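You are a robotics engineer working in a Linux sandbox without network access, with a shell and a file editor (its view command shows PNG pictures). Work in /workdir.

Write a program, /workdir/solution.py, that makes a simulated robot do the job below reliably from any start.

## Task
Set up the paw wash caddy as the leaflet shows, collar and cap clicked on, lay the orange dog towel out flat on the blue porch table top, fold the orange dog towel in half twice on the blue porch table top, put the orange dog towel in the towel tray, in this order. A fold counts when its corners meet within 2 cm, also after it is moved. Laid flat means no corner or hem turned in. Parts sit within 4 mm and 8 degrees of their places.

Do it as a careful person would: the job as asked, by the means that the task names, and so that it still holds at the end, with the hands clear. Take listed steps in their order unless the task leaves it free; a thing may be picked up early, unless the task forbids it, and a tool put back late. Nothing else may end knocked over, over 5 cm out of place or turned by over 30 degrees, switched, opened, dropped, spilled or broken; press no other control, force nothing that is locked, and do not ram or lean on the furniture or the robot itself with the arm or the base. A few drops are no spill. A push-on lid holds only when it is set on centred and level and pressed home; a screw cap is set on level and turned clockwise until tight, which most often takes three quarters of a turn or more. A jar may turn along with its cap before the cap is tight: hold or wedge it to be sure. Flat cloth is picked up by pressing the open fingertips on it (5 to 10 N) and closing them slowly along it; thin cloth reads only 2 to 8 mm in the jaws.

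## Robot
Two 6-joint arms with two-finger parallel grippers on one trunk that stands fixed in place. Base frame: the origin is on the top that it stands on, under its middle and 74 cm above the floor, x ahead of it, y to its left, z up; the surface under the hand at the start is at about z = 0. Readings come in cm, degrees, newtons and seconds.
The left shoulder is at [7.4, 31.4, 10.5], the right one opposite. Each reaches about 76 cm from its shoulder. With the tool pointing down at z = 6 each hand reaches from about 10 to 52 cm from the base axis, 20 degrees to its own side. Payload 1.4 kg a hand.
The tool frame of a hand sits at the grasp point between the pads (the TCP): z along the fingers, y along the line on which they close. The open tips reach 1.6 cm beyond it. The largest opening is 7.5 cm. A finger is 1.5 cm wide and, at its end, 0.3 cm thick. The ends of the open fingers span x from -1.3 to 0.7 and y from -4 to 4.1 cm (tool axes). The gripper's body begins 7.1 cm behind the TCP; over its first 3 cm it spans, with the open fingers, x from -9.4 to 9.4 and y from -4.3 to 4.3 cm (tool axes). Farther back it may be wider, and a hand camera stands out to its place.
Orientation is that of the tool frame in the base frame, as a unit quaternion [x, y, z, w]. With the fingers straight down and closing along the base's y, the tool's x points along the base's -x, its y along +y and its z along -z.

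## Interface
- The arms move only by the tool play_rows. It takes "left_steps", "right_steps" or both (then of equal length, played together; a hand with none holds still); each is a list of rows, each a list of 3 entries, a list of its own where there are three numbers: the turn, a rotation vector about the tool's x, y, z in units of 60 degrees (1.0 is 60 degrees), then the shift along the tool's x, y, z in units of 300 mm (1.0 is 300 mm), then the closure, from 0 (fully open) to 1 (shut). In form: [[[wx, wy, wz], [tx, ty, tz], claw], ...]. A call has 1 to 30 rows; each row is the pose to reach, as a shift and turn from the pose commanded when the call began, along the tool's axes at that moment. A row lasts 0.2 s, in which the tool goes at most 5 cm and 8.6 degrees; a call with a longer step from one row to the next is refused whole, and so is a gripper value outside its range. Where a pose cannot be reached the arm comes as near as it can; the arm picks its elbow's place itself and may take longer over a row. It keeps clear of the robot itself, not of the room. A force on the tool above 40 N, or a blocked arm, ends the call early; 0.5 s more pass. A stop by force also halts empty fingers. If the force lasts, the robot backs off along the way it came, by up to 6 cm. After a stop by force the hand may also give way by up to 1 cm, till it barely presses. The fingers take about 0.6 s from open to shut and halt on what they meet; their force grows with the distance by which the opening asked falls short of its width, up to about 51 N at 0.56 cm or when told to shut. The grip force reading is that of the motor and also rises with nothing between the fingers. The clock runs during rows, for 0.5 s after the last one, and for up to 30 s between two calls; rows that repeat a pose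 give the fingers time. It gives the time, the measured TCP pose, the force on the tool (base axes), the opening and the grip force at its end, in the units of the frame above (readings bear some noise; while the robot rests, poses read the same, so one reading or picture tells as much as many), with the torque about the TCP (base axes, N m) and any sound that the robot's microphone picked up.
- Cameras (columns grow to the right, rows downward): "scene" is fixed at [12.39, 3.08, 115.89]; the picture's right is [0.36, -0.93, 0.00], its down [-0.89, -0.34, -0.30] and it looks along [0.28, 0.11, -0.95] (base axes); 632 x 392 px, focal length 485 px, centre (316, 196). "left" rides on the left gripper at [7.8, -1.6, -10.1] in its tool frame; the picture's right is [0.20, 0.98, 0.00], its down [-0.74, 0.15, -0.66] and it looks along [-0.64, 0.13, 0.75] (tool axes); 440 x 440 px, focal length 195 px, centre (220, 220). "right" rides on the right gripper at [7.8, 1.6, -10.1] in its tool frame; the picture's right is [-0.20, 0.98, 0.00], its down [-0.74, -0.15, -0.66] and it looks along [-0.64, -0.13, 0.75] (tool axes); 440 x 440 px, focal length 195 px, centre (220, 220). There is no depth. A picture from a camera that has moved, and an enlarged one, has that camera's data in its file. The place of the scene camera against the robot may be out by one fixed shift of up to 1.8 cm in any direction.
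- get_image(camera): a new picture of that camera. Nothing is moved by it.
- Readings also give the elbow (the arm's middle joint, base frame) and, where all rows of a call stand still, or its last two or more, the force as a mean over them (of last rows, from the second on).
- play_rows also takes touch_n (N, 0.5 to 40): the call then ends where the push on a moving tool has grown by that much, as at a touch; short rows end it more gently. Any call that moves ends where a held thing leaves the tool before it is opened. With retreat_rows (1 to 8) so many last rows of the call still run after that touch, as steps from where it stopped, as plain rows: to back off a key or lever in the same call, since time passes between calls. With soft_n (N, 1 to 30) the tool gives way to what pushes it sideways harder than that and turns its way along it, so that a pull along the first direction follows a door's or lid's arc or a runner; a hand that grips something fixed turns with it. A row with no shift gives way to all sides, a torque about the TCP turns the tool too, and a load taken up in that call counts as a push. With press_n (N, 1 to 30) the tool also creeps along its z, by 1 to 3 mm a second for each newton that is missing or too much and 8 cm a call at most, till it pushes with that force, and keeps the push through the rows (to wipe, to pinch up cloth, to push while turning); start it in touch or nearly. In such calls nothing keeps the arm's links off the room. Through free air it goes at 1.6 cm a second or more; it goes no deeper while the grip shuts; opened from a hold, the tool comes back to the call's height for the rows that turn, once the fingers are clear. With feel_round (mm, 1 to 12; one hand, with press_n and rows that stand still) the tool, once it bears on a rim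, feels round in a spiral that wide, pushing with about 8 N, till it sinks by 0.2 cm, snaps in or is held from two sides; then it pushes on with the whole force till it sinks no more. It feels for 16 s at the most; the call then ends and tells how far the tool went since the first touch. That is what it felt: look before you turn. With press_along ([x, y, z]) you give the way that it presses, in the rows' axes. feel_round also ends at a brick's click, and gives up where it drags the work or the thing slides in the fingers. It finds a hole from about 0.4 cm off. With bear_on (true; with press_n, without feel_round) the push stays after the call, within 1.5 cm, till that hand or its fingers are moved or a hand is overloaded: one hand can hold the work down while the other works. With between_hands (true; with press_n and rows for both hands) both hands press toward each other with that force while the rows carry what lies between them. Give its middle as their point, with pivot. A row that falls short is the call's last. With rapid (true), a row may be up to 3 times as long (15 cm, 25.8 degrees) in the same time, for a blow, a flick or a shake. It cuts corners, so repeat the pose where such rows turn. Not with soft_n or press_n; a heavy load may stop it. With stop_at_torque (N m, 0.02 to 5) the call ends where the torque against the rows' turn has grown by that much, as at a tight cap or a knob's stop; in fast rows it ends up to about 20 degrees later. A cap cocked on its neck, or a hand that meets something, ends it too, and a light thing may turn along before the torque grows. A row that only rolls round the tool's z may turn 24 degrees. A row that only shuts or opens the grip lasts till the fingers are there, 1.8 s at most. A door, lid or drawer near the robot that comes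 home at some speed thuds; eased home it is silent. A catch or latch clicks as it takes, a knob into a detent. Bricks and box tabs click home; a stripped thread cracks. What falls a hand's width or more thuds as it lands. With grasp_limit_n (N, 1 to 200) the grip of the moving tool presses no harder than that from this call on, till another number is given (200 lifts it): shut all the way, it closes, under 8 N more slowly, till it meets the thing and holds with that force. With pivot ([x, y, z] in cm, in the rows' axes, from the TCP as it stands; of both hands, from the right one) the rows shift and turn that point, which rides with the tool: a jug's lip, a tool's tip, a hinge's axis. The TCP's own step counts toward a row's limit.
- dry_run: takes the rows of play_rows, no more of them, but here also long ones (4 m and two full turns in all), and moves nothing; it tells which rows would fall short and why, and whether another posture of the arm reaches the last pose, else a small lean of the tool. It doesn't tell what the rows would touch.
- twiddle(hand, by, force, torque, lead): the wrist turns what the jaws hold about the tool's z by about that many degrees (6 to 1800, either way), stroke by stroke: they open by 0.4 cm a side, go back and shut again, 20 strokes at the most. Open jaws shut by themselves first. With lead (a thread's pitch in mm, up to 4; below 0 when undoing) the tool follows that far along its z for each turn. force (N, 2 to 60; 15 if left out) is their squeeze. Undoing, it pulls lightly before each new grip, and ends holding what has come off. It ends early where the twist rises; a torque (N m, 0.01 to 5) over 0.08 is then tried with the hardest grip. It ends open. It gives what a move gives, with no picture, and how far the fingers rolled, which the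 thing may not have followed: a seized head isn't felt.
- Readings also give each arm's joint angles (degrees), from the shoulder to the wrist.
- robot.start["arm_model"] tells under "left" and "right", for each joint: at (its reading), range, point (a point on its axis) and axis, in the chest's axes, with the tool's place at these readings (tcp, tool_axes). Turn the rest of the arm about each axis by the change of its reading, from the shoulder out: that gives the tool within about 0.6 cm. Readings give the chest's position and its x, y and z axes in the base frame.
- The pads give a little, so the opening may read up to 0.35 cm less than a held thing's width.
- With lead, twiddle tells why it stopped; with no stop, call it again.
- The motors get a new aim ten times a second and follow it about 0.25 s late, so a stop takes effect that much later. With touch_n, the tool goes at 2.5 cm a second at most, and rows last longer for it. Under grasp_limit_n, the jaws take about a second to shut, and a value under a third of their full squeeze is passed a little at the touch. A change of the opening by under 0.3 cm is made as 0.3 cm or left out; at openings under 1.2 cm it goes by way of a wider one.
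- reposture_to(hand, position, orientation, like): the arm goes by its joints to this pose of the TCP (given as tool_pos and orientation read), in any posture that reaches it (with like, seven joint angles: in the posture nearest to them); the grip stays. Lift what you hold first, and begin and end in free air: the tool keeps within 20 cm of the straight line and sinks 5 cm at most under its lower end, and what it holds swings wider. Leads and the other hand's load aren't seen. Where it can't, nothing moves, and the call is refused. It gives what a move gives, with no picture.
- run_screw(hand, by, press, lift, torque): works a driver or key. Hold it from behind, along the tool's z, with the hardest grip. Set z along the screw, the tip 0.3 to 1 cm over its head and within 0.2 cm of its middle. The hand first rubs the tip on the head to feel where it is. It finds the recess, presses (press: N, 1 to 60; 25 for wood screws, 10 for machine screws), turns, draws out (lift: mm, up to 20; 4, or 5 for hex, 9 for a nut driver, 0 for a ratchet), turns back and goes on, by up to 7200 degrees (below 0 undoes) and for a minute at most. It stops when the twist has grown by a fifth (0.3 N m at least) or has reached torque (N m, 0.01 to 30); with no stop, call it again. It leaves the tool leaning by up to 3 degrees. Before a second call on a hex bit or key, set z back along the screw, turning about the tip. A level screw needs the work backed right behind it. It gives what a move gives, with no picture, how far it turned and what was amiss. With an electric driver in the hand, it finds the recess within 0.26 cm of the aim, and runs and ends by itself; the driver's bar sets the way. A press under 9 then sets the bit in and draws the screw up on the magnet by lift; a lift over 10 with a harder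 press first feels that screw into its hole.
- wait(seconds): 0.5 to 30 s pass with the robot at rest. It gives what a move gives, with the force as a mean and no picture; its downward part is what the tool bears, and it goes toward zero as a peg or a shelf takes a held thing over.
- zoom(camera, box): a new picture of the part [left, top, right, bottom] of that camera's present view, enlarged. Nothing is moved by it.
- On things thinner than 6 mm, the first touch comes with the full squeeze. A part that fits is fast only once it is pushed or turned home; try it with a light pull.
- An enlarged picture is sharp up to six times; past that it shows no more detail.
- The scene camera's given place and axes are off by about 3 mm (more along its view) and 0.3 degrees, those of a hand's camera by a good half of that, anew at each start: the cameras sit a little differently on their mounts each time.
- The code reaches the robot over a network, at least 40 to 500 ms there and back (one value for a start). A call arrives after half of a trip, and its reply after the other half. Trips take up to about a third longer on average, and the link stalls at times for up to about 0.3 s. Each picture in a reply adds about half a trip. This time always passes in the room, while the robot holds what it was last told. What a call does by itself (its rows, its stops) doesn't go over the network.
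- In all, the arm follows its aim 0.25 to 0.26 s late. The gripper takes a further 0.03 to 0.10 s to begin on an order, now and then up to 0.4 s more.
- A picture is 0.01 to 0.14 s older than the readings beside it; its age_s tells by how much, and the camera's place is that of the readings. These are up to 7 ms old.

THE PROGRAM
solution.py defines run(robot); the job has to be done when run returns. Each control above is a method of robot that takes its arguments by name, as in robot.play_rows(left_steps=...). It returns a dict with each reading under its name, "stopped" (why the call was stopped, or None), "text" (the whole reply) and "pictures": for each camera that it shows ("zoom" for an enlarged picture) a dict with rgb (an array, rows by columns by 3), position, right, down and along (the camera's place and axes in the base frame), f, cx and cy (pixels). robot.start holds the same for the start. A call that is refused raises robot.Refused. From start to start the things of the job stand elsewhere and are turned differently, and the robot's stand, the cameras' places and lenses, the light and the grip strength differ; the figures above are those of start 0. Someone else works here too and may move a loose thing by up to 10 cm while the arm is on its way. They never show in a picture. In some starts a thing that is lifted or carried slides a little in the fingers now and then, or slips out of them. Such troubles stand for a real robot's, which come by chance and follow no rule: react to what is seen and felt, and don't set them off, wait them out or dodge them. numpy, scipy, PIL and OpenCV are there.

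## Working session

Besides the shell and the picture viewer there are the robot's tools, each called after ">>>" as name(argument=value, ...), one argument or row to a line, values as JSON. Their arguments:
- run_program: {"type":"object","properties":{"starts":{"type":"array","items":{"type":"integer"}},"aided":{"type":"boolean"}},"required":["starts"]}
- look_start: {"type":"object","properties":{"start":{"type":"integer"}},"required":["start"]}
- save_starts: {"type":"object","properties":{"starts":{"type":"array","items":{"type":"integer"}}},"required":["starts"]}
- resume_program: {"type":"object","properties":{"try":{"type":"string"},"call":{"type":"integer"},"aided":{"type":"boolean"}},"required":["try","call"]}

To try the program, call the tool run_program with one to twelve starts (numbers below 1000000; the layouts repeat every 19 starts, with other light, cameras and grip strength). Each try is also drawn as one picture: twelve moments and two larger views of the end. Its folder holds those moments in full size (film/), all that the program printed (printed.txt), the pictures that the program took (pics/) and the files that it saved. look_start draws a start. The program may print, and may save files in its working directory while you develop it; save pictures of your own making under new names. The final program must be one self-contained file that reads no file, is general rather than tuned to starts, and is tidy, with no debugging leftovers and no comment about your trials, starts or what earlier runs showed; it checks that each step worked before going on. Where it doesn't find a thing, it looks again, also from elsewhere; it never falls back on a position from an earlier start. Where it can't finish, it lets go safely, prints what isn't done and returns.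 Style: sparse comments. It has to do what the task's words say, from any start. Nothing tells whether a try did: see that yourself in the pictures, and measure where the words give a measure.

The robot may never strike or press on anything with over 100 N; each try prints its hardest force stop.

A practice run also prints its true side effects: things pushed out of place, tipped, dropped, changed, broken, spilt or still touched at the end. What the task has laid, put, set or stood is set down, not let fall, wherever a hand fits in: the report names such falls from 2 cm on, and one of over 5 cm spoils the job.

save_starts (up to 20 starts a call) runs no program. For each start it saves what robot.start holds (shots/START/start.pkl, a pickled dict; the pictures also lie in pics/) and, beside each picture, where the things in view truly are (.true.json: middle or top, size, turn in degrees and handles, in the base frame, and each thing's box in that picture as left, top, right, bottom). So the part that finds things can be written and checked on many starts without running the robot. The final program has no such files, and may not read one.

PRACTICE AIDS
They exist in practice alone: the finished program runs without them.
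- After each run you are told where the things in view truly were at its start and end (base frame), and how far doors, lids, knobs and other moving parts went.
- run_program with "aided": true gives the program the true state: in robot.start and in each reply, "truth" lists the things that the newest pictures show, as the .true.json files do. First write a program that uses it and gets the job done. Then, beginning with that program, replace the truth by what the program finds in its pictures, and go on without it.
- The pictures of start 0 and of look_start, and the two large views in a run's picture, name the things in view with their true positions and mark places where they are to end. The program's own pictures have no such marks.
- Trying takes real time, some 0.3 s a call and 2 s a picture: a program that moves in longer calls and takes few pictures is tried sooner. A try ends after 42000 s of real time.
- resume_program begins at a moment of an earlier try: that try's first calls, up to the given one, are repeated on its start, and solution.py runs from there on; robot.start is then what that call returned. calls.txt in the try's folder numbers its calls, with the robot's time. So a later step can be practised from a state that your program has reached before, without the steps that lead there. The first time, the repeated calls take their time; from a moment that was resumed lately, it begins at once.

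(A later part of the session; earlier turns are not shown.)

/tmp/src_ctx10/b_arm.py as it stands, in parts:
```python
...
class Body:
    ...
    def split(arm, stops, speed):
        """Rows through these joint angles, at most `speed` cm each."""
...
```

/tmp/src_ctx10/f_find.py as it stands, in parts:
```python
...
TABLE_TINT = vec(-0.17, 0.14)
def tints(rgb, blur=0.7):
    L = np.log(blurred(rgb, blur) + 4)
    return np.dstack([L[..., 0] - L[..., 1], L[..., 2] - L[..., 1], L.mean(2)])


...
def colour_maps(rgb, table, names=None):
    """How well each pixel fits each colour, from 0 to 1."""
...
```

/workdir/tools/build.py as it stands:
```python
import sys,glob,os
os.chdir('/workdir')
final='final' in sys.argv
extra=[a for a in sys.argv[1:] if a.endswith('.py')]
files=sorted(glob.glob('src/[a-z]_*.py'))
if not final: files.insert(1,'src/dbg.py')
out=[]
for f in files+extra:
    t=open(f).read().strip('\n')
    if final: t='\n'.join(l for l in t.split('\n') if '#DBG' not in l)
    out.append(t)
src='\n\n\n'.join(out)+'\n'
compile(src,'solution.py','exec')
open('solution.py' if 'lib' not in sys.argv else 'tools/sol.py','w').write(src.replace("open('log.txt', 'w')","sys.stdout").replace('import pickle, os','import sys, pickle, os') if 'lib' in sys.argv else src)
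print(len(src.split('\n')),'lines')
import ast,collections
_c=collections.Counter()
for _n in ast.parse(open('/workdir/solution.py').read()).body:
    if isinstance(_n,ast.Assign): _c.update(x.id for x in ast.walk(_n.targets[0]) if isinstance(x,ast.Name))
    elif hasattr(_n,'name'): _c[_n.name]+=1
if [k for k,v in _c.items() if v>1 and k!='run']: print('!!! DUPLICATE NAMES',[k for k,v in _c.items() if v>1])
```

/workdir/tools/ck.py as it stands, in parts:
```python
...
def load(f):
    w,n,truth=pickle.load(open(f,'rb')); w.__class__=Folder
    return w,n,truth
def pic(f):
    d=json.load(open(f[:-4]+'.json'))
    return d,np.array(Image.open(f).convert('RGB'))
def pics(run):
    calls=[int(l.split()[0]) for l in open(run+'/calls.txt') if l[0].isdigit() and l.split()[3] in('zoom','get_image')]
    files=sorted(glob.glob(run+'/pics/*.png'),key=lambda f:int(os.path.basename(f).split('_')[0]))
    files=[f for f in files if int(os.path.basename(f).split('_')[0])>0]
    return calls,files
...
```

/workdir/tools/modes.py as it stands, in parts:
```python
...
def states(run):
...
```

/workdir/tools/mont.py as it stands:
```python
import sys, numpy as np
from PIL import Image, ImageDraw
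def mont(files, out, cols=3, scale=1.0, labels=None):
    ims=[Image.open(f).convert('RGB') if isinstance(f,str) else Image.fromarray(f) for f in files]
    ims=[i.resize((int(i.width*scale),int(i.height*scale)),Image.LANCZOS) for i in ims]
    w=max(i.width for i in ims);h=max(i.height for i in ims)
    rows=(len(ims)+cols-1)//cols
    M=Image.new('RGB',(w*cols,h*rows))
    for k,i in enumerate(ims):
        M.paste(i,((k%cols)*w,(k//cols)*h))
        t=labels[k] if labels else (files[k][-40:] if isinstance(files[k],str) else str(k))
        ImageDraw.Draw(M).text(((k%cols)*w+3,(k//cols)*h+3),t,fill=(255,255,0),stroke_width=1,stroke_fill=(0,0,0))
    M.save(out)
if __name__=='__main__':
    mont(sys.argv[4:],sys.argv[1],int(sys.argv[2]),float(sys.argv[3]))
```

View /workdir/v/a.png

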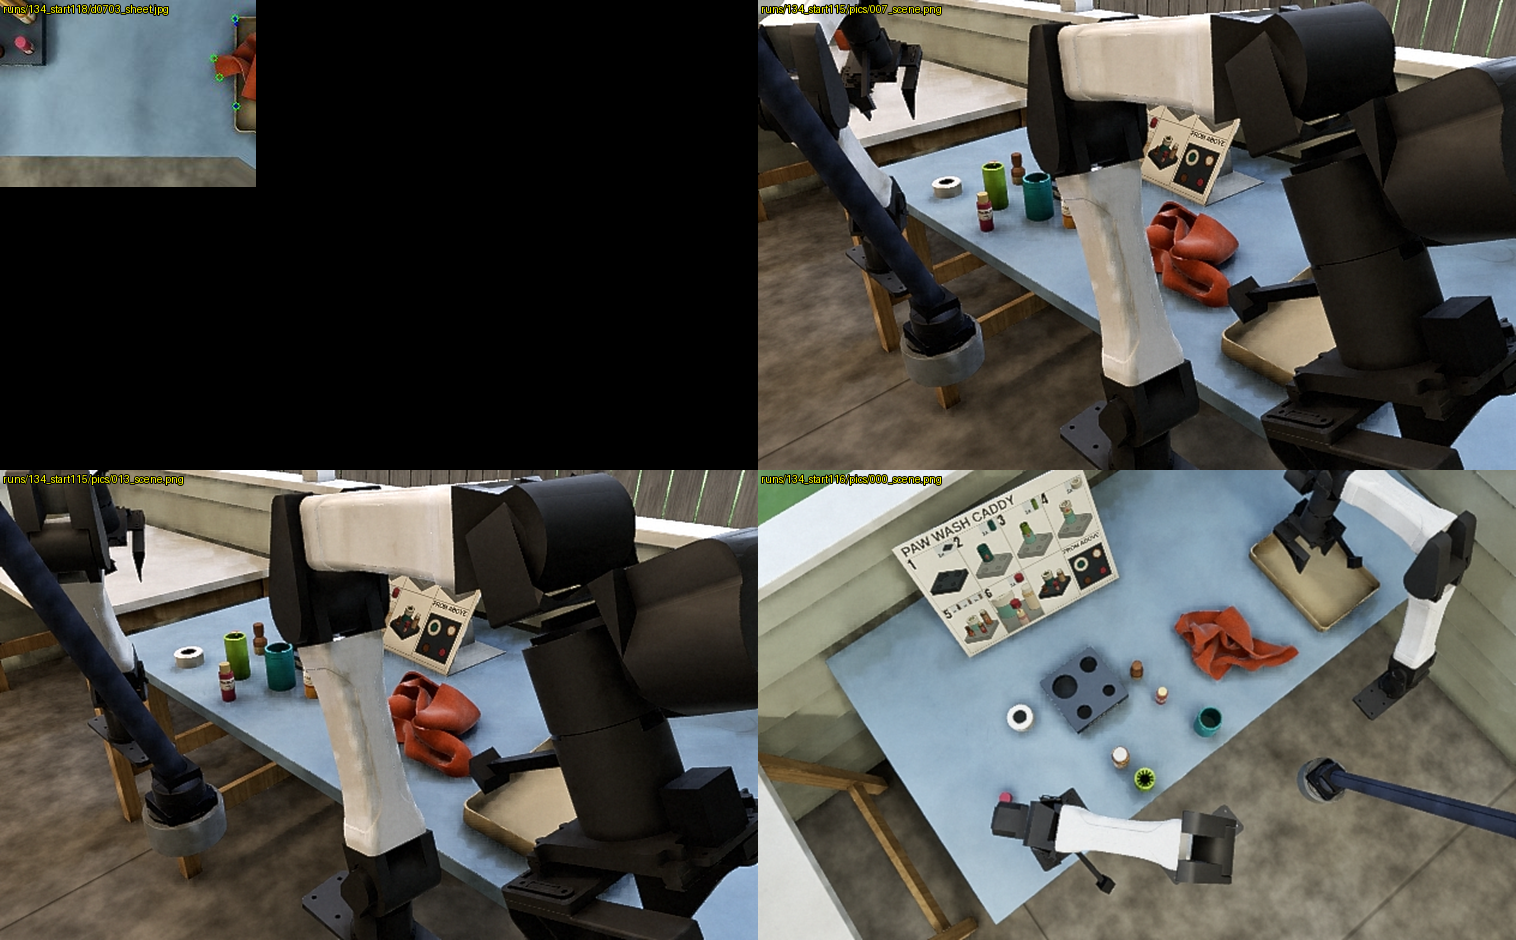

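```bash
cd /workdir; python3 - <<'E'
import glob,json,re
seen={}
for f in glob.glob('runs/*/pics/000_scene.json')+glob.glob('shots/*/pics/000_scene.json'):
    s=int(re.search(r'(?:start|shots/)(\d+)',f)[1])
    j=json.load(open(f)); seen[s]=j
print(seen[0].keys())
for s in sorted(seen):
    j=seen[s]; print(s,[round(x) for x in j['position']],round(j['f']),end=' | ')
E
```

```text
dict_keys(['position', 'right', 'down', 'along', 'f', 'cx', 'cy', 'age_s'])
0 [12, 3, 116] 485 | 1 [17, 18, 112] 482 | 2 [9, 12, 114] 416 | 3 [1, -47, 89] 352 | 4 [-7, -72, 115] 503 | 5 [1, -31, 143] 538 | 6 [19, 14, 115] 526 | 7 [21, 19, 111] 421 | 8 [23, 40, 107] 476 | 9 [16, 20, 113] 457 | 10 [-9, 97, 98] 538 | 11 [11, 2, 113] 446 | 12 [12, -21, 108] 361 | 13 [24, -29, 109] 337 | 14 [18, 12, 112] 459 | 15 [7, -7, 109] 437 | 16 [16, 25, 111] 463 | 17 [11, 11, 110] 449 | 18 [19, 13, 113] 447 | 20 [9, 13, 110] 534 | 22 [16, -24, 106] 312 | 23 [14, -22, 108] 335 | 24 [17, -7, 116] 300 | 29 [-10, 96, 99] 538 | 31 [16, -9, 112] 357 | 32 [14, -11, 111] 329 | 33 [13, 17, 110] 496 | 38 [16, 10, 117] 495 | 41 [0, -23, 139] 487 | 42 [17, -26, 107] 333 | 43 [-2, -10, 146] 538 | 44 [7, 6, 113] 489 | 45 [17, 11, 111] 472 | 46 [8, 3, 110] 450 | 47 [18, 19, 114] 452 | 48 [-10, -41, 91] 370 | 49 [10, 18, 111] 406 | 50 [16, 11, 112] 538 | 51 [23, -1, 114] 467 | 52 [14, 16, 110] 491 | 53 [10, -4, 110] 478 | 54 [19, 12, 114] 471 | 55 [4, 3, 145] 538 | 100 [11, -48, 98] 403 | 101 [16, 3, 115] 456 | 102 [17, 22, 110] 438 | 103 [24, 4, 114] 483 | 104 [17, 3, 114] 462 | 105 [-57, 186, 100] 538 | 106 [5, -6, 110] 421 | 107 [17, 10, 113] 538 | 108 [33, -58, 93] 358 | 109 [15, 2, 111] 504 | 110 [21, 11, 114] 510 | 111 [11, 1, 112] 494 | 112 [15, -3, 111] 494 | 113 [24, 20, 112] 412 | 114 [8, 50, 145] 538 | 115 [-26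, -59, 51] 477 | 116 [17, 40, 110] 399 | 117 [15, -60, 86] 350 | 118 [18, -15, 110] 470 | 119 [8, -18, 148] 480 | 120 [22, 7, 116] 474 | 121 [22, 21, 111] 445 | 122 [15, 31, 108] 495 | 123 [3, -4, 110] 493 | 
```

>>> save_starts(
  starts=[200,201,202,203,204,205,206,207,208,209,210,211,212,213,214,215,216,217,218,219],
)

```text
shots/200: start.pkl, pics/000_scene.true.json, pics/000_right.true.json, pics/000_left.true.json
shots/201: start.pkl, pics/000_scene.true.json, pics/000_right.true.json, pics/000_left.true.json
shots/202: start.pkl, pics/000_scene.true.json, pics/000_right.true.json, pics/000_left.true.json
shots/203: start.pkl, pics/000_scene.true.json, pics/000_right.true.json, pics/000_left.true.json
shots/204: start.pkl, pics/000_scene.true.json, pics/000_right.true.json, pics/000_left.true.json
shots/205: start.pkl, pics/000_scene.true.json, pics/000_right.true.json, pics/000_left.true.json
shots/206: start.pkl, pics/000_scene.true.json, pics/000_right.true.json, pics/000_left.true.json
shots/207: start.pkl, pics/000_scene.true.json, pics/000_right.true.json, pics/000_left.true.json
shots/208: start.pkl, pics/000_scene.true.json, pics/000_right.true.json, pics/000_left.true.json
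shots/209: start.pkl, pics/000_scene.true.json, pics/000_right.true.json, pics/000_left.true.json
shots/210: start.pkl, pics/000_scene.true.json, pics/000_right.true.json, pics/000_left.true.json
shots/211: start.pkl, pics/000_scene.true.json, pics/000_right.true.json, pics/000_left.true.json
shots/212: start.pkl, pics/000_scene.true.json, pics/000_right.true.json, pics/000_left.true.json
shots/213: start.pkl, pics/000_scene.true.json, pics/000_right.true.json, pics/000_left.true.json
shots/214: start.pkl, pics/000_scene.true.json, pics/000_right.true.json, pics/000_left.true.json
shots/215: start.pkl, pics/000_scene.true.json, pics/000_right.true.json, pics/000_left.true.json
shots/216: start.pkl, pics/000_scene.true.json, pics/000_right.true.json, pics/000_left.true.json
shots/217: start.pkl, pics/000_scene.true.json, pics/000_right.true.json, pics/000_left.true.json
shots/218: start.pkl, pics/000_scene.true.json, pics/000_right.true.json, pics/000_left.true.json
shots/219: start.pkl, pics/000_scene.true.json, pics/000_right.true.json, pics/000_left.true.json
```

```bash
cd /workdir; python3 - <<'E'
import glob,json,re
for s in range(200,220):
    j=json.load(open(f'shots/{s}/pics/000_scene.json')); print(s,[round(x) for x in j['position']],round(j['f']),end=' | ')
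E
echo; cat src/f_find.py; cat tools/ck.py tools/ed.py
```

```text
200 [3, 74, 74] 437 | 201 [11, -1, 113] 446 | 202 [13, -7, 111] 377 | 203 [15, -11, 111] 326 | 204 [19, -66, 81] 374 | 205 [24, -56, 94] 347 | 206 [13, -7, 112] 340 | 207 [-9, 3, 140] 538 | 208 [22, 3, 114] 398 | 209 [16, 12, 117] 497 | 210 [10, -6, 110] 538 | 211 [-24, -44, 78] 424 | 212 [1, -27, 138] 474 | 213 [8, 93, 34] 538 | 214 [11, 19, 114] 402 | 215 [10, 1, 113] 465 | 216 [8, 17, 108] 489 | 217 [23, 39, 107] 478 | 218 [-9, 9, 143] 538 | 219 [-33, -53, 115] 538 | 
# Hue (degrees), its spread, least saturation and the range of brightness, all against the table top.
COLOURS = {'teal': (176, 16, 0.42, -2.4, 0.2), 'lime': (253, 14, 0.5, -2.0, 0.5), 'pink': (18, 14, 0.42, -1.9, 0.3),
           'amber': (300, 13, 0.42, -1.4, 0.4), 'wood': (312, 12, 0.38, -2.4, -0.3), 'wax': (293, 18, 0.18, -0.7, 0.7),
           'towel': (331, 10, 0.6, -2.8, 0.2)}
TABLE_TINT = vec(-0.17, 0.14)


def tints(rgb, blur=0.7):
    L = np.log(blurred(rgb, blur) + 4)
    return np.dstack([L[..., 0] - L[..., 1], L[..., 2] - L[..., 1], L.mean(2)])


def table_tone(view, blockers):
    """The tints of the bare table top in this view."""
    X = np.array([(x, y, 0) for x in range(24, 58) for y in range(-22, 68)], float)
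    uv = view.project(X)
    t = sample(tints(view.rgb), uv[view.inside(uv) & ~hidden(view, X, blockers)])
    t = t[(np.abs(t[:, :2] - TABLE_TINT).max(1) < 0.3) & (t[:, 2] > np.median(t[:, 2]) - 0.15)]
    if len(t) < 20:
        raise Failed('the table top is not in view')
    return np.median(t[t[:, 1] - t[:, 0] >= np.percentile(t[:, 1] - t[:, 0], 30)], 0)


def ramp(v, lo, hi):
    return np.clip((v - lo) / (hi - lo), 0, 1)


def colour_maps(rgb, table, names=None):
    """How well each pixel fits each colour, from 0 to 1."""
    t = tints(rgb) - np.float32(np.r_[table[:2] - TABLE_TINT, table[2]])
    a, b, light = t[..., 0], t[..., 1], t[..., 2]
    hue, strength = np.degrees(np.arctan2(b, a)), np.hypot(a, b)
    maps = {name: np.exp(-(wrap(hue - h) / (1.3 * spread)) ** 4) * ramp(strength, 0.6 * least, least)
            * ramp(light, lo - 0.3, lo) * ramp(light, hi + 0.3, hi)
            for name, (h, spread, least, lo, hi) in COLOURS.items() if names is None or name in names}
    if 'wood' in maps:
        maps['wood'] *= 1 - 0.8 * cv2.dilate(cv2.erode(maps['towel'], np.ones((3, 3))), np.ones((5, 5)))
    pale = ramp(np.hypot(a - 0.03, b + 0.04), 0.24, 0.14) * ramp(b - a, 0.2, 0.08)
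    maps['white'] = pale * ramp(light, -1.3, -0.9)
    maps['label'] = ramp(np.hypot(a - 0.1, b + 0.13), 0.35, 0.2) * ramp(light, -1.4, -1.0)
    if 'wax' in maps:
        maps['wax'] = np.maximum(maps['wax'], ramp(light, -0.1, 0.1) * ramp(b, 0.0, -0.05) * ramp(strength, 0.4, 0.3))
    maps['red'] = ramp(a, 0.18, 0.46) * ramp(b, 0.15, 0.0)
    maps['bristle'] = ramp(np.hypot(a - 0.05, b + 0.15), 0.35, 0.2) * ramp(light, -0.1, -0.4) * ramp(light, -2.2, -1.8)
    return {name: m.astype(np.float32) for name, m in maps.items()}


def silhouette(view, part, T, grow=0.0):
    """Convex outline of a part in the picture."""
    P = np.vstack([ring(r + grow, z + grow * np.sign(z - 1), 14)[0] for r, z in zip(part.r[:-1], part.z[:-1])])
    return cv2.convexHull(np.clip(view.project(apply(T, P)), -3000, 3000).astype(np.int32))


class Evidence:
    """The colours of a view, and which of its pixels are free of the robot and of what is known."""

    def __init__(self, view, table, blockers):
        self.view, self.maps = view, colour_maps(view.rgb, table)
        self.free = np.ones(view.rgb.shape[:2], np.float32)
        depth = (blockers[0] - view.eye) @ view.T[:3, 2]
        for uv, far, r in zip(view.project(blockers[0]), depth, blockers[1]):
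            if far > r + 0.5 and np.abs(uv).max() < 3000:
                cv2.circle(self.free, (int(uv[0]), int(uv[1])), int(view.f * r / far + 1), 0, -1)
        self.free[[0, -1]], self.free[:, [0, -1]] = 0, 0

    def explain(self, part, T):
        if (T[:3, 3] - self.view.eye) @ self.view.T[:3, 2] > 4:
            cv2.fillConvexPoly(self.free, silhouette(self.view, part, T, 0.25), 0)

    def rate(self, part, R, spots):
        """For the part, turned by R, at each of these spots: how well it fits, and how much of it shows."""
        view = self.view
        P, N, area, colours = part.skin
        W = spots[:, None] + P @ R.T
        way = unit(view.eye - W)
        uv = view.project(W)
        shown = area * np.clip((way * (N @ R.T)).sum(2) - 0.15, 0, 1) * ((W - view.eye) @ view.T[:3, 2] > 3)
        weight = shown * sample(self.free, uv)
        fits, counts = 0, 0
        for colour in set(colours):
            on = colours == colour
            m = np.maximum(self.maps[colour], 0.8 * self.maps[colours[0]]) if colour == 'label' else self.maps[colour]
            total = weight[:, on].sum(1) + 1e-9
            fits, counts = fits + (sample(m, uv[:, on]) * weight[:, on]).sum(1) / total ** 0.5, counts + total ** 0.5
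        # Just outside of it, its colours should end.
        axis, middle = R[:, 2], spots + R[:, 2] * part.height / 2
        sight = unit(view.eye - middle)
        across = unit(np.cross(sight, axis) + 1e-6)
        ahead = np.cross(across, sight)
        flat = np.cross(across, axis)
        halo = [middle + t * part.height * axis + s * (part.radius + 0.7) * across for t in (-0.35, 0, 0.35) for s in (1, -1)]
        halo += [middle + s * (part.height / 2 * axis + 0.7 * ahead + k * flat * part.radius_at(part.height / 2 * (1 + 0.95 * s)))
                 + d * 0.6 * part.radius * across for s in (1, -1) for d in (-1, 0, 1)
                 for k in [np.sign((sight * axis).sum(1))[:, None] * (1 - 0.2 * abs(d))]]
        uv = view.project(np.stack(halo, 1))
        own = np.max([self.maps[c] for c in set(colours) - {'label', 'bristle'}], 0)
        spill = sample(own * self.free, uv).mean(1)
        return fits / counts - 0.9 * spill, weight.sum(1) / (shown.sum(1) + 1e-9)


def rate_all(evidence, part, R, spots):
    """Scores of the part at these spots over all the views, and how much was seen of it."""
    rated = np.array([e.rate(part, R, spots) for e in evidence])
    seen = rated[:, 1] ** 2
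    return (rated[:, 0] * seen).sum(0) / (seen.sum(0) + 0.15), seen.sum(0)


def grid(xs, ys, step, z=0.0):
    X, Y = np.meshgrid(np.arange(xs[0], xs[1] + 1e-6, step), np.arange(ys[0], ys[1] + 1e-6, step))
    return np.stack([X.ravel(), Y.ravel(), np.full(X.size, z)], 1)


def search_standing(evidence, part, spots):
    """Where among these spots the part stands, and the score of that."""
    likely = np.zeros(len(spots), bool)
    for e in evidence:
        own = np.max([e.maps[c] for c in set(part.skin[3]) - {'label', 'bristle'}], 0)
        likely |= sample(cv2.dilate(own * e.free, np.ones((5, 5))), e.view.project(spots + (part.height - 0.3) * UP + [0.8 * part.r[-2], 0, 0])) > 0.3
    if not likely.any():
        return spots[0], 0.0
    spot = spots[likely][rate_all(evidence, part, np.eye(3), spots[likely])[0].argmax()]
    near = spot + grid((-0.9, 0.9), (-0.9, 0.9), 0.15)
    score = rate_all(evidence, part, np.eye(3), near)[0]
    return near[score > score.max() - 0.04].mean(0), score.max()


def lying(middle, yaw, part):
    """The pose of a part on its side, its top toward the heading yaw."""
    R = turn([0, 0, np.radians(yaw)]) @ turn([0, np.pi / 2, 0])
    return frame(middle * [1, 1, 0] + part.radius * UP - part.height / 2 * R[:, 2], R)


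def search_lying(evidence, part, spots, yaws=range(0, 360, 15)):
    """The pose in which the part lies with its middle near one of these spots, and the score of that."""
    votes = 0
    for e in evidence:
        own = cv2.dilate(np.max([e.maps[c] for c in set(part.skin[3])], 0), np.ones((3, 3)))
        uv = e.view.project(spots + part.radius * UP)
        votes = votes + sample(e.free, uv) * (sample(own, uv) - 0.3)
    spots = spots[np.argsort(-votes)[:150]]
    for step in (0, 1):
        poses = [lying(np.zeros(3), yaw, part) for yaw in yaws]
        score = np.array([rate_all(evidence, part, T[:3, :3], spots + T[:3, 3])[0] for T in poses])
        k, n = np.unravel_index(score.argmax(), score.shape)
        spot, yaw = spots[n], yaws[k]
        spots, yaws = spot + grid((-0.8, 0.8), (-0.8, 0.8), 0.2), yaw + np.arange(-12, 13, 3)
    return lying(spot, yaw, part), score.max()


def carve(evidence, colour, xs, ys, top):
    """Posts (x, y, radius, height) wherever all views show this colour."""
    ground = grid(xs, ys, 1.5)
    height = np.zeros(len(ground))
    for z in np.arange(0.5, top, 1.0):
        seen = vetoes = 0
        for e in evidence:
            uv = e.view.project(ground + z * UP)
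            free = (sample(e.free, uv) > 0.9) & ((ground + z * UP - e.view.eye) @ e.view.T[:3, 2] > 3)
            shows = sample(cv2.morphologyEx(e.maps[colour], cv2.MORPH_CLOSE, np.ones((9, 9))), uv) > 0.3
            seen, vetoes = seen + (free & shows), vetoes + (free & ~shows)
        height[(seen > 0) & (vetoes == 0) & ((height > 0) | (z < 3))] = z + 0.5
    return np.c_[ground[:, :2], np.full(len(ground), 0.7), height][height > 0]
import sys, types, pickle, json, glob, os
sys.path.insert(0,'/workdir/tools')
import sol
from sol import *
from PIL import Image
m=types.ModuleType('<run_path>'); m.__dict__.update(vars(sol)); sys.modules['<run_path>']=m
def load(f):
    w,n,truth=pickle.load(open(f,'rb')); w.__class__=Folder
    return w,n,truth
def pic(f):
    d=json.load(open(f[:-4]+'.json'))
    return d,np.array(Image.open(f).convert('RGB'))
def pics(run):
    calls=[int(l.split()[0]) for l in open(run+'/calls.txt') if l[0].isdigit() and l.split()[3] in('zoom','get_image')]
    files=sorted(glob.glob(run+'/pics/*.png'),key=lambda f:int(os.path.basename(f).split('_')[0]))
    files=[f for f in files if int(os.path.basename(f).split('_')[0])>0]
    return calls,files
def view_of(f,T):
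    d,rgb=pic(f); d['rgb']=rgb
    return View.of(d).at(T)
def sub(p,*pairs):
    if isinstance(pairs[0],str): pairs=[pairs]
    p='/workdir/src/'+p
    s=open(p).read()
    for a,b in pairs:
        assert s.count(a)==1,(p,a,s.count(a))
        s=s.replace(a,b)
    open(p,'w').write(s)
def cut(p,start,end,new):
    p='/workdir/src/'+p
    s=open(p).read()
    assert s.count(start)==1,(start,s.count(start))
    a=s.index(start); b=s.index(end,a) if end else len(s)
    open(p,'w').write(s[:a]+new+s[b:])
```

```bash
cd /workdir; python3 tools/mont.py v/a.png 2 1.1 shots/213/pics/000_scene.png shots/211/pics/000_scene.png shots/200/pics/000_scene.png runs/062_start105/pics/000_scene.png
```

```text
(no output)
```

View /workdir/v/a.png

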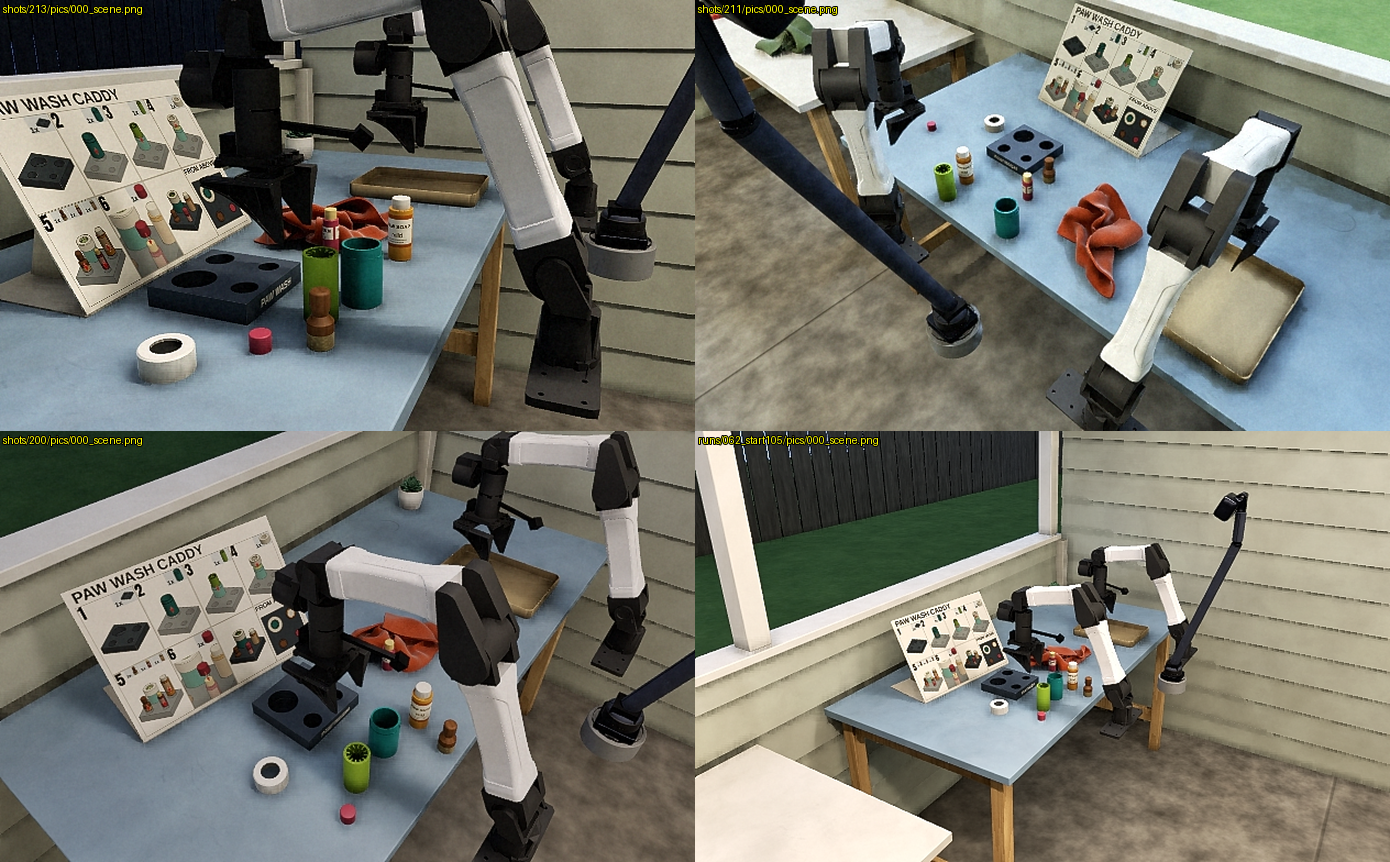

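```bash
cd /workdir; cat > /tmp/g1.py <<'E'
import sys,glob,re,numpy as np
sys.path.insert(0,'tools')
from modes import *
from mont import mont
rows=[]
for run in sorted(glob.glob('/workdir/runs/134_*')):
    seq=states(run); log=open(run+'/log.txt').read()
    for k,(n,call,c,top) in enumerate(seq):
        if n=='half':
            j=max(i for i in range(k) if seq[i][0]=='shut'); d=seq[k-1][2]; sc=seq[j][1]
            g=[m for m in re.finditer(r'\[(\d+) [^\]]*\] grip (\S+) (\S+)',log) if int(m[1])<=sc][-1]
            h=[m for m in re.finditer(r'\[(\d+) [^\]]*\] holds (.*)',log) if int(m[1])<=sc][-1]
            fs=[x for x in sorted(glob.glob(run+'/d*_shut_left.jpg')) if int(x.split('/d')[-1][:4])<=sc][-1]
            rows.append(((c[0]-c[1])[0],run[-3:],call,g[2],g[3],h[2],f(c[0]-c[1]),f(c[3]-c[2]),'Az %.1f Dz %.1f'%(seq[j][2][0][2],seq[j][2][3][2]),fs))
rows.sort()
for r in rows: print(*r[1:-1])
mont([r[-1] for r in rows],'v/a.png',7,0.5,[f'{r[1]} {r[6]}' for r in rows])
E
python3 /tmp/g1.py
```

```text
118 1299 0.29 0.35 [1.79 2.65] [2.39 3.37] (+0.3,-0.3,+0.6) (+0.3,+0.1,+1.2) Az 1.7 Dz 1.9
112 500 0.34 0.34 [2.39 3.28] [2.25 3.28] (+0.3,-1.4,+0.5) (-0.8,-0.1,+1.8) Az 0.9 Dz 0.3
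118 1092 0.27 0.5 [1.65 2.7 ] [2.36 3.26] (+0.3,-0.7,+1.5) (-0.1,-0.1,+0.8) Az 1.6 Dz 2.0
120 749 0.28 0.35 [2.3  3.34] [2.39 3.34] (+0.7,-1.5,+1.5) (+0.8,-0.4,+1.2) Az 1.8 Dz 1.4
113 427 0.26 0.26 [2.42 3.38] [2.36 3.18] (+1.1,-2.0,+1.6) (-0.5,-0.5,+0.6) Az 1.5 Dz 1.9
113 638 0.3 0.33 [2.46 3.3 ] [2.29 3.14] (+1.1,-1.9,+1.4) (-0.2,-0.7,+0.9) Az 0.2 Dz 2.0
119 410 0.36 0.34 [2.52 3.36] [2.29 3.46] (+1.1,-1.0,+1.7) (+0.3,-0.1,+1.1) Az 0.3 Dz 1.9
122 690 0.28 0.25 [2.39 3.4 ] [2.55 3.51] (+1.1,-1.2,+0.5) (+0.3,-0.1,+0.8) Az 2.0 Dz 1.8
114 525 0.27 0.3 [2.22 3.27] [2.32 3.09] (+1.2,-0.9,+0.7) (+0.0,-0.2,+1.1) Az 2.3 Dz 2.1
118 642 0.26 0.3 [2.34 3.4 ] [2.3  3.25] (+1.3,-0.9,+0.7) (+0.0,-0.5,+1.2) Az 1.9 Dz 1.8
123 520 0.34 0.41 [2.36 3.41] [2.37 3.23] (+1.3,-0.6,-0.4) (-1.3,-0.2,+0.7) Az 0.7 Dz 1.9
123 968 0.26 0.24 [2.48 3.32] [2.31 3.29] (+1.4,-1.1,+0.5) (-0.1,-0.4,+1.1) Az 2.1 Dz 1.9
117 768 0.28 0.24 [2.57 3.15] [2.36 3.48] (+1.4,-1.1,+0.5) (+0.0,+0.0,+1.4) Az 2.3 Dz 2.1
123 711 0.26 0.65 [2.57 3.39] [2.42 3.32] (+1.4,-1.2,+1.3) (-1.9,-0.5,+0.1) Az 2.4 Dz 0.7
117 473 0.28 0.49 [2.5  3.25] [2.42 3.42] (+1.6,-1.2,+0.7) (+0.4,-0.3,+2.2) Az 2.2 Dz 0.5
121 600 0.33 0.25 [2.44 3.43] [2.44 3.49] (+1.7,-1.1,+1.1) (-0.1,+0.3,+1.8) Az 0.3 Dz 1.2
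118 924 0.3 0.26 [1.55 2.87] [2.39 3.18] (+2.0,-0.2,+1.0) (+0.9,+0.8,+0.8) Az 0.3 Dz 1.8
118 575 0.37 0.35 [2.41 3.42] [2.25 3.36] (+2.7,-1.7,+1.6) (+1.3,-0.5,+0.9) Az 1.0 Dz 2.1
113 583 0.33 0.26 [2.37 3.22] [2.35 3.18] (+3.5,-1.0,+0.4) (+1.9,-0.8,+0.4) Az 0.8 Dz 2.1
118 384 0.35 0.4 [2.49 3.43] [2.38 3.21] (+3.9,-1.5,+0.0) (+0.2,-0.1,+0.6) Az 1.7 Dz 0.8
```

View /workdir/v/a.png

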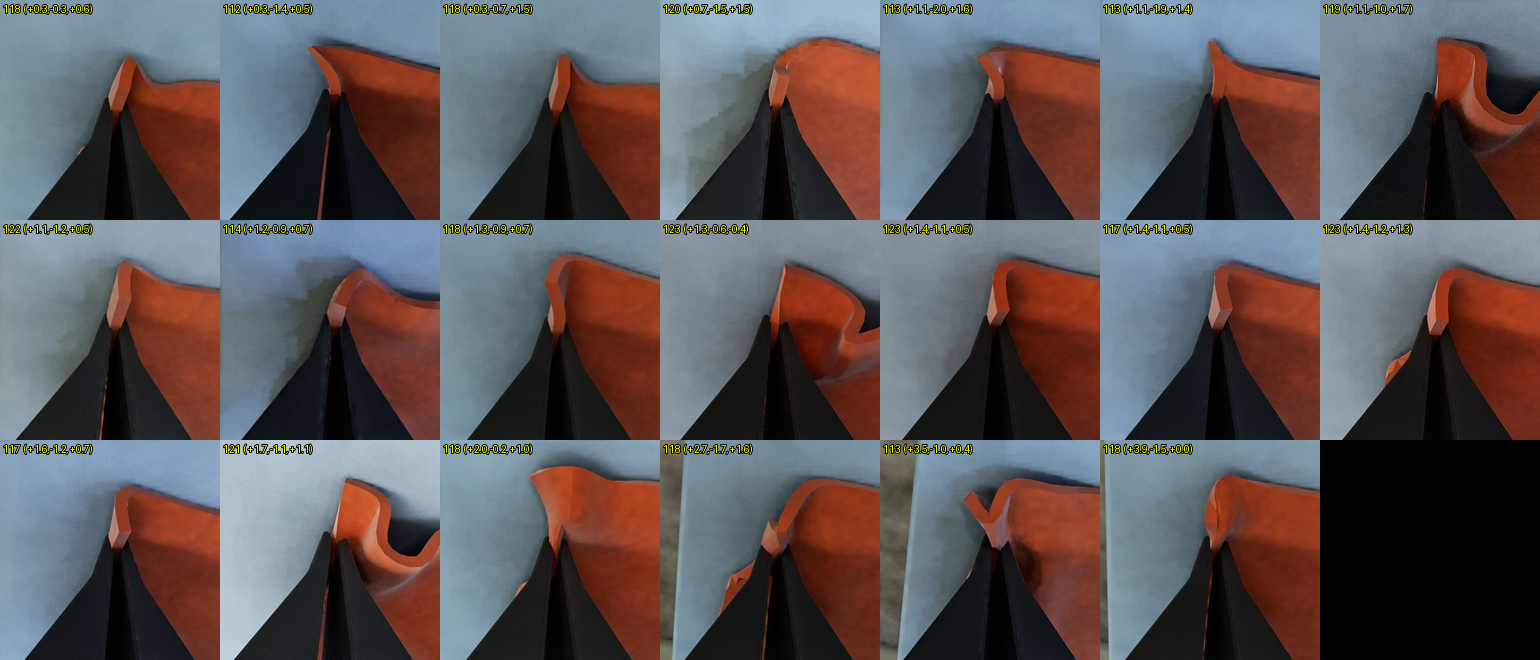

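```bash
cd /workdir; python3 tools/build.py lib >/dev/null; cat > /tmp/t1.py <<'E'
import sys; sys.path.insert(0,'tools')
from ck import *
from mont import mont
ims=[]
for run,ckf,call in (('runs/134_start118',None,702),):
    w,n,t=load(sorted(glob.glob(run+'/ck_quarter*'))[0])
    calls,files=pics(run)
    for c,f in zip(calls,files):
        if 697<c<704:
            d,rgb=pic(f); cam='right' if rgb.shape[0]==rgb.shape[1] else 'scene'
            m=colour_maps(rgb,w.tables[cam]); tt=tints(rgb)-np.r_[w.tables[cam][:2]-TABLE_TINT,0]
            print(c,f,cam)
            ims+=[rgb,np.uint8(np.dstack([m['red']]*3)*255),np.uint8(np.dstack([np.clip(tt[...,0],0,1)]*3)*255),np.uint8(np.dstack([m['towel']]*3)*255)]
mont(ims,'v/a.png',4,0.6)
E
python3 /tmp/t1.py
```

```text
699 runs/134_start118/pics/757_zoom.png scene
700 runs/134_start118/pics/758_scene.png scene
702 runs/134_start118/pics/760_right.png right
```

View /workdir/v/a.png

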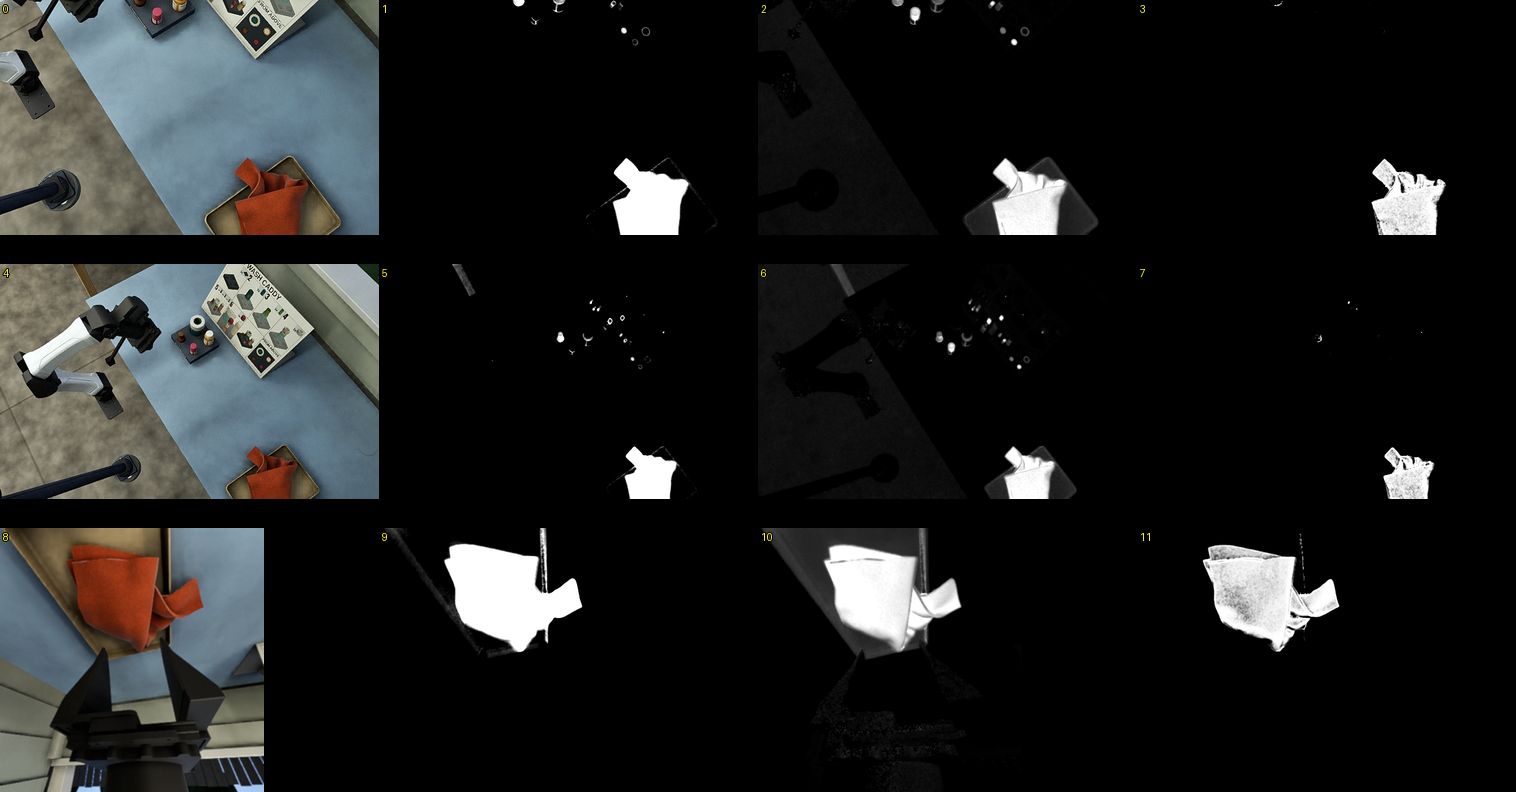

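```bash
cd /workdir; cp -r src /tmp/src_ctx13; python3 - <<'E'
import re,glob,numpy as np
z=[]
for f in glob.glob('runs/134_*/log.txt')+glob.glob('runs/062_*/log.txt'):
    for l in open(f):
        if '] pressed' in l:
            for m in re.findall(r'\[([^\[\]]*)\]',l)[1:]:
                z.append([float(x) for x in m.split()])
z=np.array(z); print(len(z),np.percentile(z[:,2],[0,5,50,90,95,99,100]),np.sort(z[:,2])[-8:])
E
grep -n "def hidden" -A14 src/c_edges.py; grep -n "NOTHING =" src/*.py; cat /tmp/mk.sh; cat /tmp/lib.py | head -60; cat /tmp/main.py; grep -c . runs/134_start122/log.txt; tail -3 runs/134_start122/log.txt | cut -c1-200; grep -m1 -n 'edge' runs/134_start122/log.txt
```

```text
901 [-0.28  0.05  0.38  1.01  1.1   1.33  3.07] [1.37 1.4  1.43 1.44 1.44 1.51 2.16 3.07]
12:def hidden(view, X, balls):
13-    """Which of the points X lie behind one of the balls, as the camera sees them."""
14-    centres, radii = balls
15-    if not len(centres):
16-        return np.zeros(len(X), bool)
17-    d, c = X - view.eye, centres - view.eye
18-    far = np.linalg.norm(d, axis=1)
19-    along = (d / far[:, None]) @ c.T
20-    miss2 = (c ** 2).sum(1) - along ** 2
21-    return ((miss2 < radii ** 2) & (along > radii) & (along < far[:, None])).any(1)
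22-
23-
24-def join(*groups):
25-    return np.vstack([g[0] for g in groups]), np.concatenate([g[1] for g in groups])
26-
src/c_edges.py:28:NOTHING = (np.zeros((0, 3)), np.zeros(0))
cd /workdir; cat /tmp/lib.py /tmp/main.py > /tmp/exp.py; python3 tools/build.py /tmp/exp.py
def peek(w, arm, at, yaw, name, dist=12, pitch=32, z=5.0, pad=7):
    spot = at * [1, 1, 0] - dist * toward(yaw) + z * UP
    for dy in (0, 15, -15, 30, -30):
        q = arm.ik(hand_pose(spot, yaw + dy, pitch))
        if q is not None:
            w.travel(arm, q, 0)
            dbg_img(name, w.look(arm, at * [1, 1, 0] + 1.5 * UP, pad).rgb)
            return
    dbg('no peek', name)


def pat(w, arm, spots, across, span, z, force):
    for p in spots:
        R = w.stances(arm, p, across, 0)[0][1]
        if arm.pose()[2, 3] > 12 or np.linalg.norm(w.tip(arm)[:2] - p[:2]) > 6:
            w.travel(arm, arm.ik(w.leaning(arm, p + 8 * UP, R)), 1 - span / OPEN)
        w.carry({arm: [tip_pose(p + 5.5 * UP, R)]}, 2.0)
        w.pin({arm: (p - across * span / 2, R, across)}, span, force, z)
        dbg('pat', w.tip(arm) - p, arm.force)
        w.carry({arm: [tip_pose(p + 5.5 * UP, R)]}, 2.0)
    w.withdraw(arm)


def params():
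    lines = open('/tmp/queue.txt').read().strip().split('\n')
    open('/tmp/queue.txt', 'w').write('\n'.join(lines[1:]))
    P = eval('dict(' + lines[0] + ')')
    dbg('PARAMS', P)
    for k, v in P.items():
        if k[:5] == 'scoop':
            SCOOPS[int(k[5])] = SCOOPS[int(k[5])]._replace(**v)
        elif k[:6] == 'stroke':
            STROKES[int(k[6])] = v
        elif k.isupper():
            globals()[k] = v
    return P


def stow_diag(w, C, way_ang=33, inset=0.0, lay_ang=33, tray_tilt=0, twist_hand=False, route=((18, 22), (16, 19), (10.5, 15.5), (5, 10), (1.5, 5.5), (0, 2.6))):
    arm = w.right
    u, v = w.axes(C)
    way, diag = about(UP, way_ang) @ v, about(UP, lay_ang) @ v
    side = square_to(way)
    depth, span, _, force, least = SCOOPS[4]
    turns = w.over_hem({arm: C[2]}, way, {arm: side}, inset, 4)
    c = w.refine(arm, C[2], v, -u, 4)
    grasps = {arm: (c + depth * way + inset * side, turns[arm], -way)}
    w.carry({arm: [w.finger_pose(grasps[arm], 1.5 + 4 * LAYER, span)]}, 2.0)
    pressed = w.pin(grasps, span, force, 1.2)[arm] - c
    a, b = pressed @ v, -pressed @ u
    dbg('holds', a, b)
    strokes = {arm: np.array([(span, 0)] + [(np.clip(pressed @ way + d, 0, span), tilt) for d, tilt in STROKES[4]])}
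    w.sweep(grasps, strokes, 1.2, least)
    w.snap('shut', [arm]); dbg_state(w, 'shut', False)
    p, R = w.tip(arm) * [1, 1, 0], turns[arm]
    tray = w.place('tray')
    x = tray[:3, 0] * np.sign(tray[0, 0])
    swing = wrap(heading(x) - heading(v))
    S = about(UP, swing)
    goal = tray[:3, 3] * [1, 1, 0] + S @ ((a - LONG / 4) * v + (SHORT / 4 - b) * u)

def run(robot):
    w=dbg_auto(robot,Folder); P=params(); at=_STATE['from']; upto=P.get('upto','tray')
    try:
        if at=='tray':
            return after(w,P)
        if at=='flat':
            sheet=w.see_towel(); dbg_state(w,'flat',False)
            aims=w.fold_across(sheet.corners())
            sheet=w.see_towel(2); dbg_state(w,'half'); dbg_keep(w,'half'); w.is_true(sheet,aims,2,0)
            if upto=='half': return
        if at=='half': sheet=w.see_towel(2); dbg_state(w,'half',False)
        if at!='quarter':
            aims=w.fold_along(sheet.corners())
            sheet=w.see_towel(4); dbg_state(w,'quarter'); dbg_keep(w,'quarter'); w.is_true(sheet,aims,4,0)
        else: sheet=w.see_towel(4); dbg_state(w,'quarter',False)
        C=sheet.corners(); u,v=w.axes(C)
        if P.get('peek'):
            peek(w,w.right,C[2]-3*u,80,'side'); peek(w,w.right,C[3]+2*v,30,'side',dist=9)
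        if P.get('pat'):
            pat(w,w.right,[C[2]+a*v-b*u for a,b in P['pat']],u,4.0,2.2,6)
            sheet=w.see_towel(4); dbg_state(w,'quarter_pat')
            peek(w,w.right,C[2]-3*u,80,'side')
        if P.get('iron'):
            inset,spots,span,force=P['iron']
            for k in spots:
                pat(w,w.left,[C[0]+k*(C[1]-C[0])-inset*v],u,span,1.0,force)
                w.snap('ironed',[w.left]); dbg_state(w,'quarter_iron',False)
            sheet=w.see_towel(4); dbg_state(w,'quarter_ironed'); dbg_keep(w,'quarter'); C=sheet.corners()
        if upto=='quarter': return
        (stow_diag(w,C,**P['diag']) if 'diag' in P else w.stow(C)); w.is_stowed(); dbg_state(w,'tray'); dbg_keep(w,'tray'); after(w,P)
    except Exception:
        import traceback; dbg(traceback.format_exc())


def after(w,P):
    if 'jog' in P:
        c,a,b=tray_corner(w)
        jog(w,w.right,c,b,a,**P['jog'])
        jog(w,w.right,c,a,b,**P['jog'])
        w.is_stowed(); dbg_state(w,'tray_end')
641
[742 t=1398 r=2656] TOWEL tray [[31.0, -39.9, 2.1], [32.8, -39.7, 3.3], [32.0, -41.3, 1.3], [31.8, -41.1, 1.9]] top 3.9
[742 t=1398 r=2656]    A-B [-1.8 -0.2] D-C [-0.2  0.2] B-C [0.8 1.6] A-D [-0.8  1.2] max 1.81
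[742 t=1398 r=2656] travel right [ 29.07 -38.87  16.63] height None room 10.4 2.0
275:[312 t=394 r=464] edge 20.0 [22.5  -1.97  0.  ]
```

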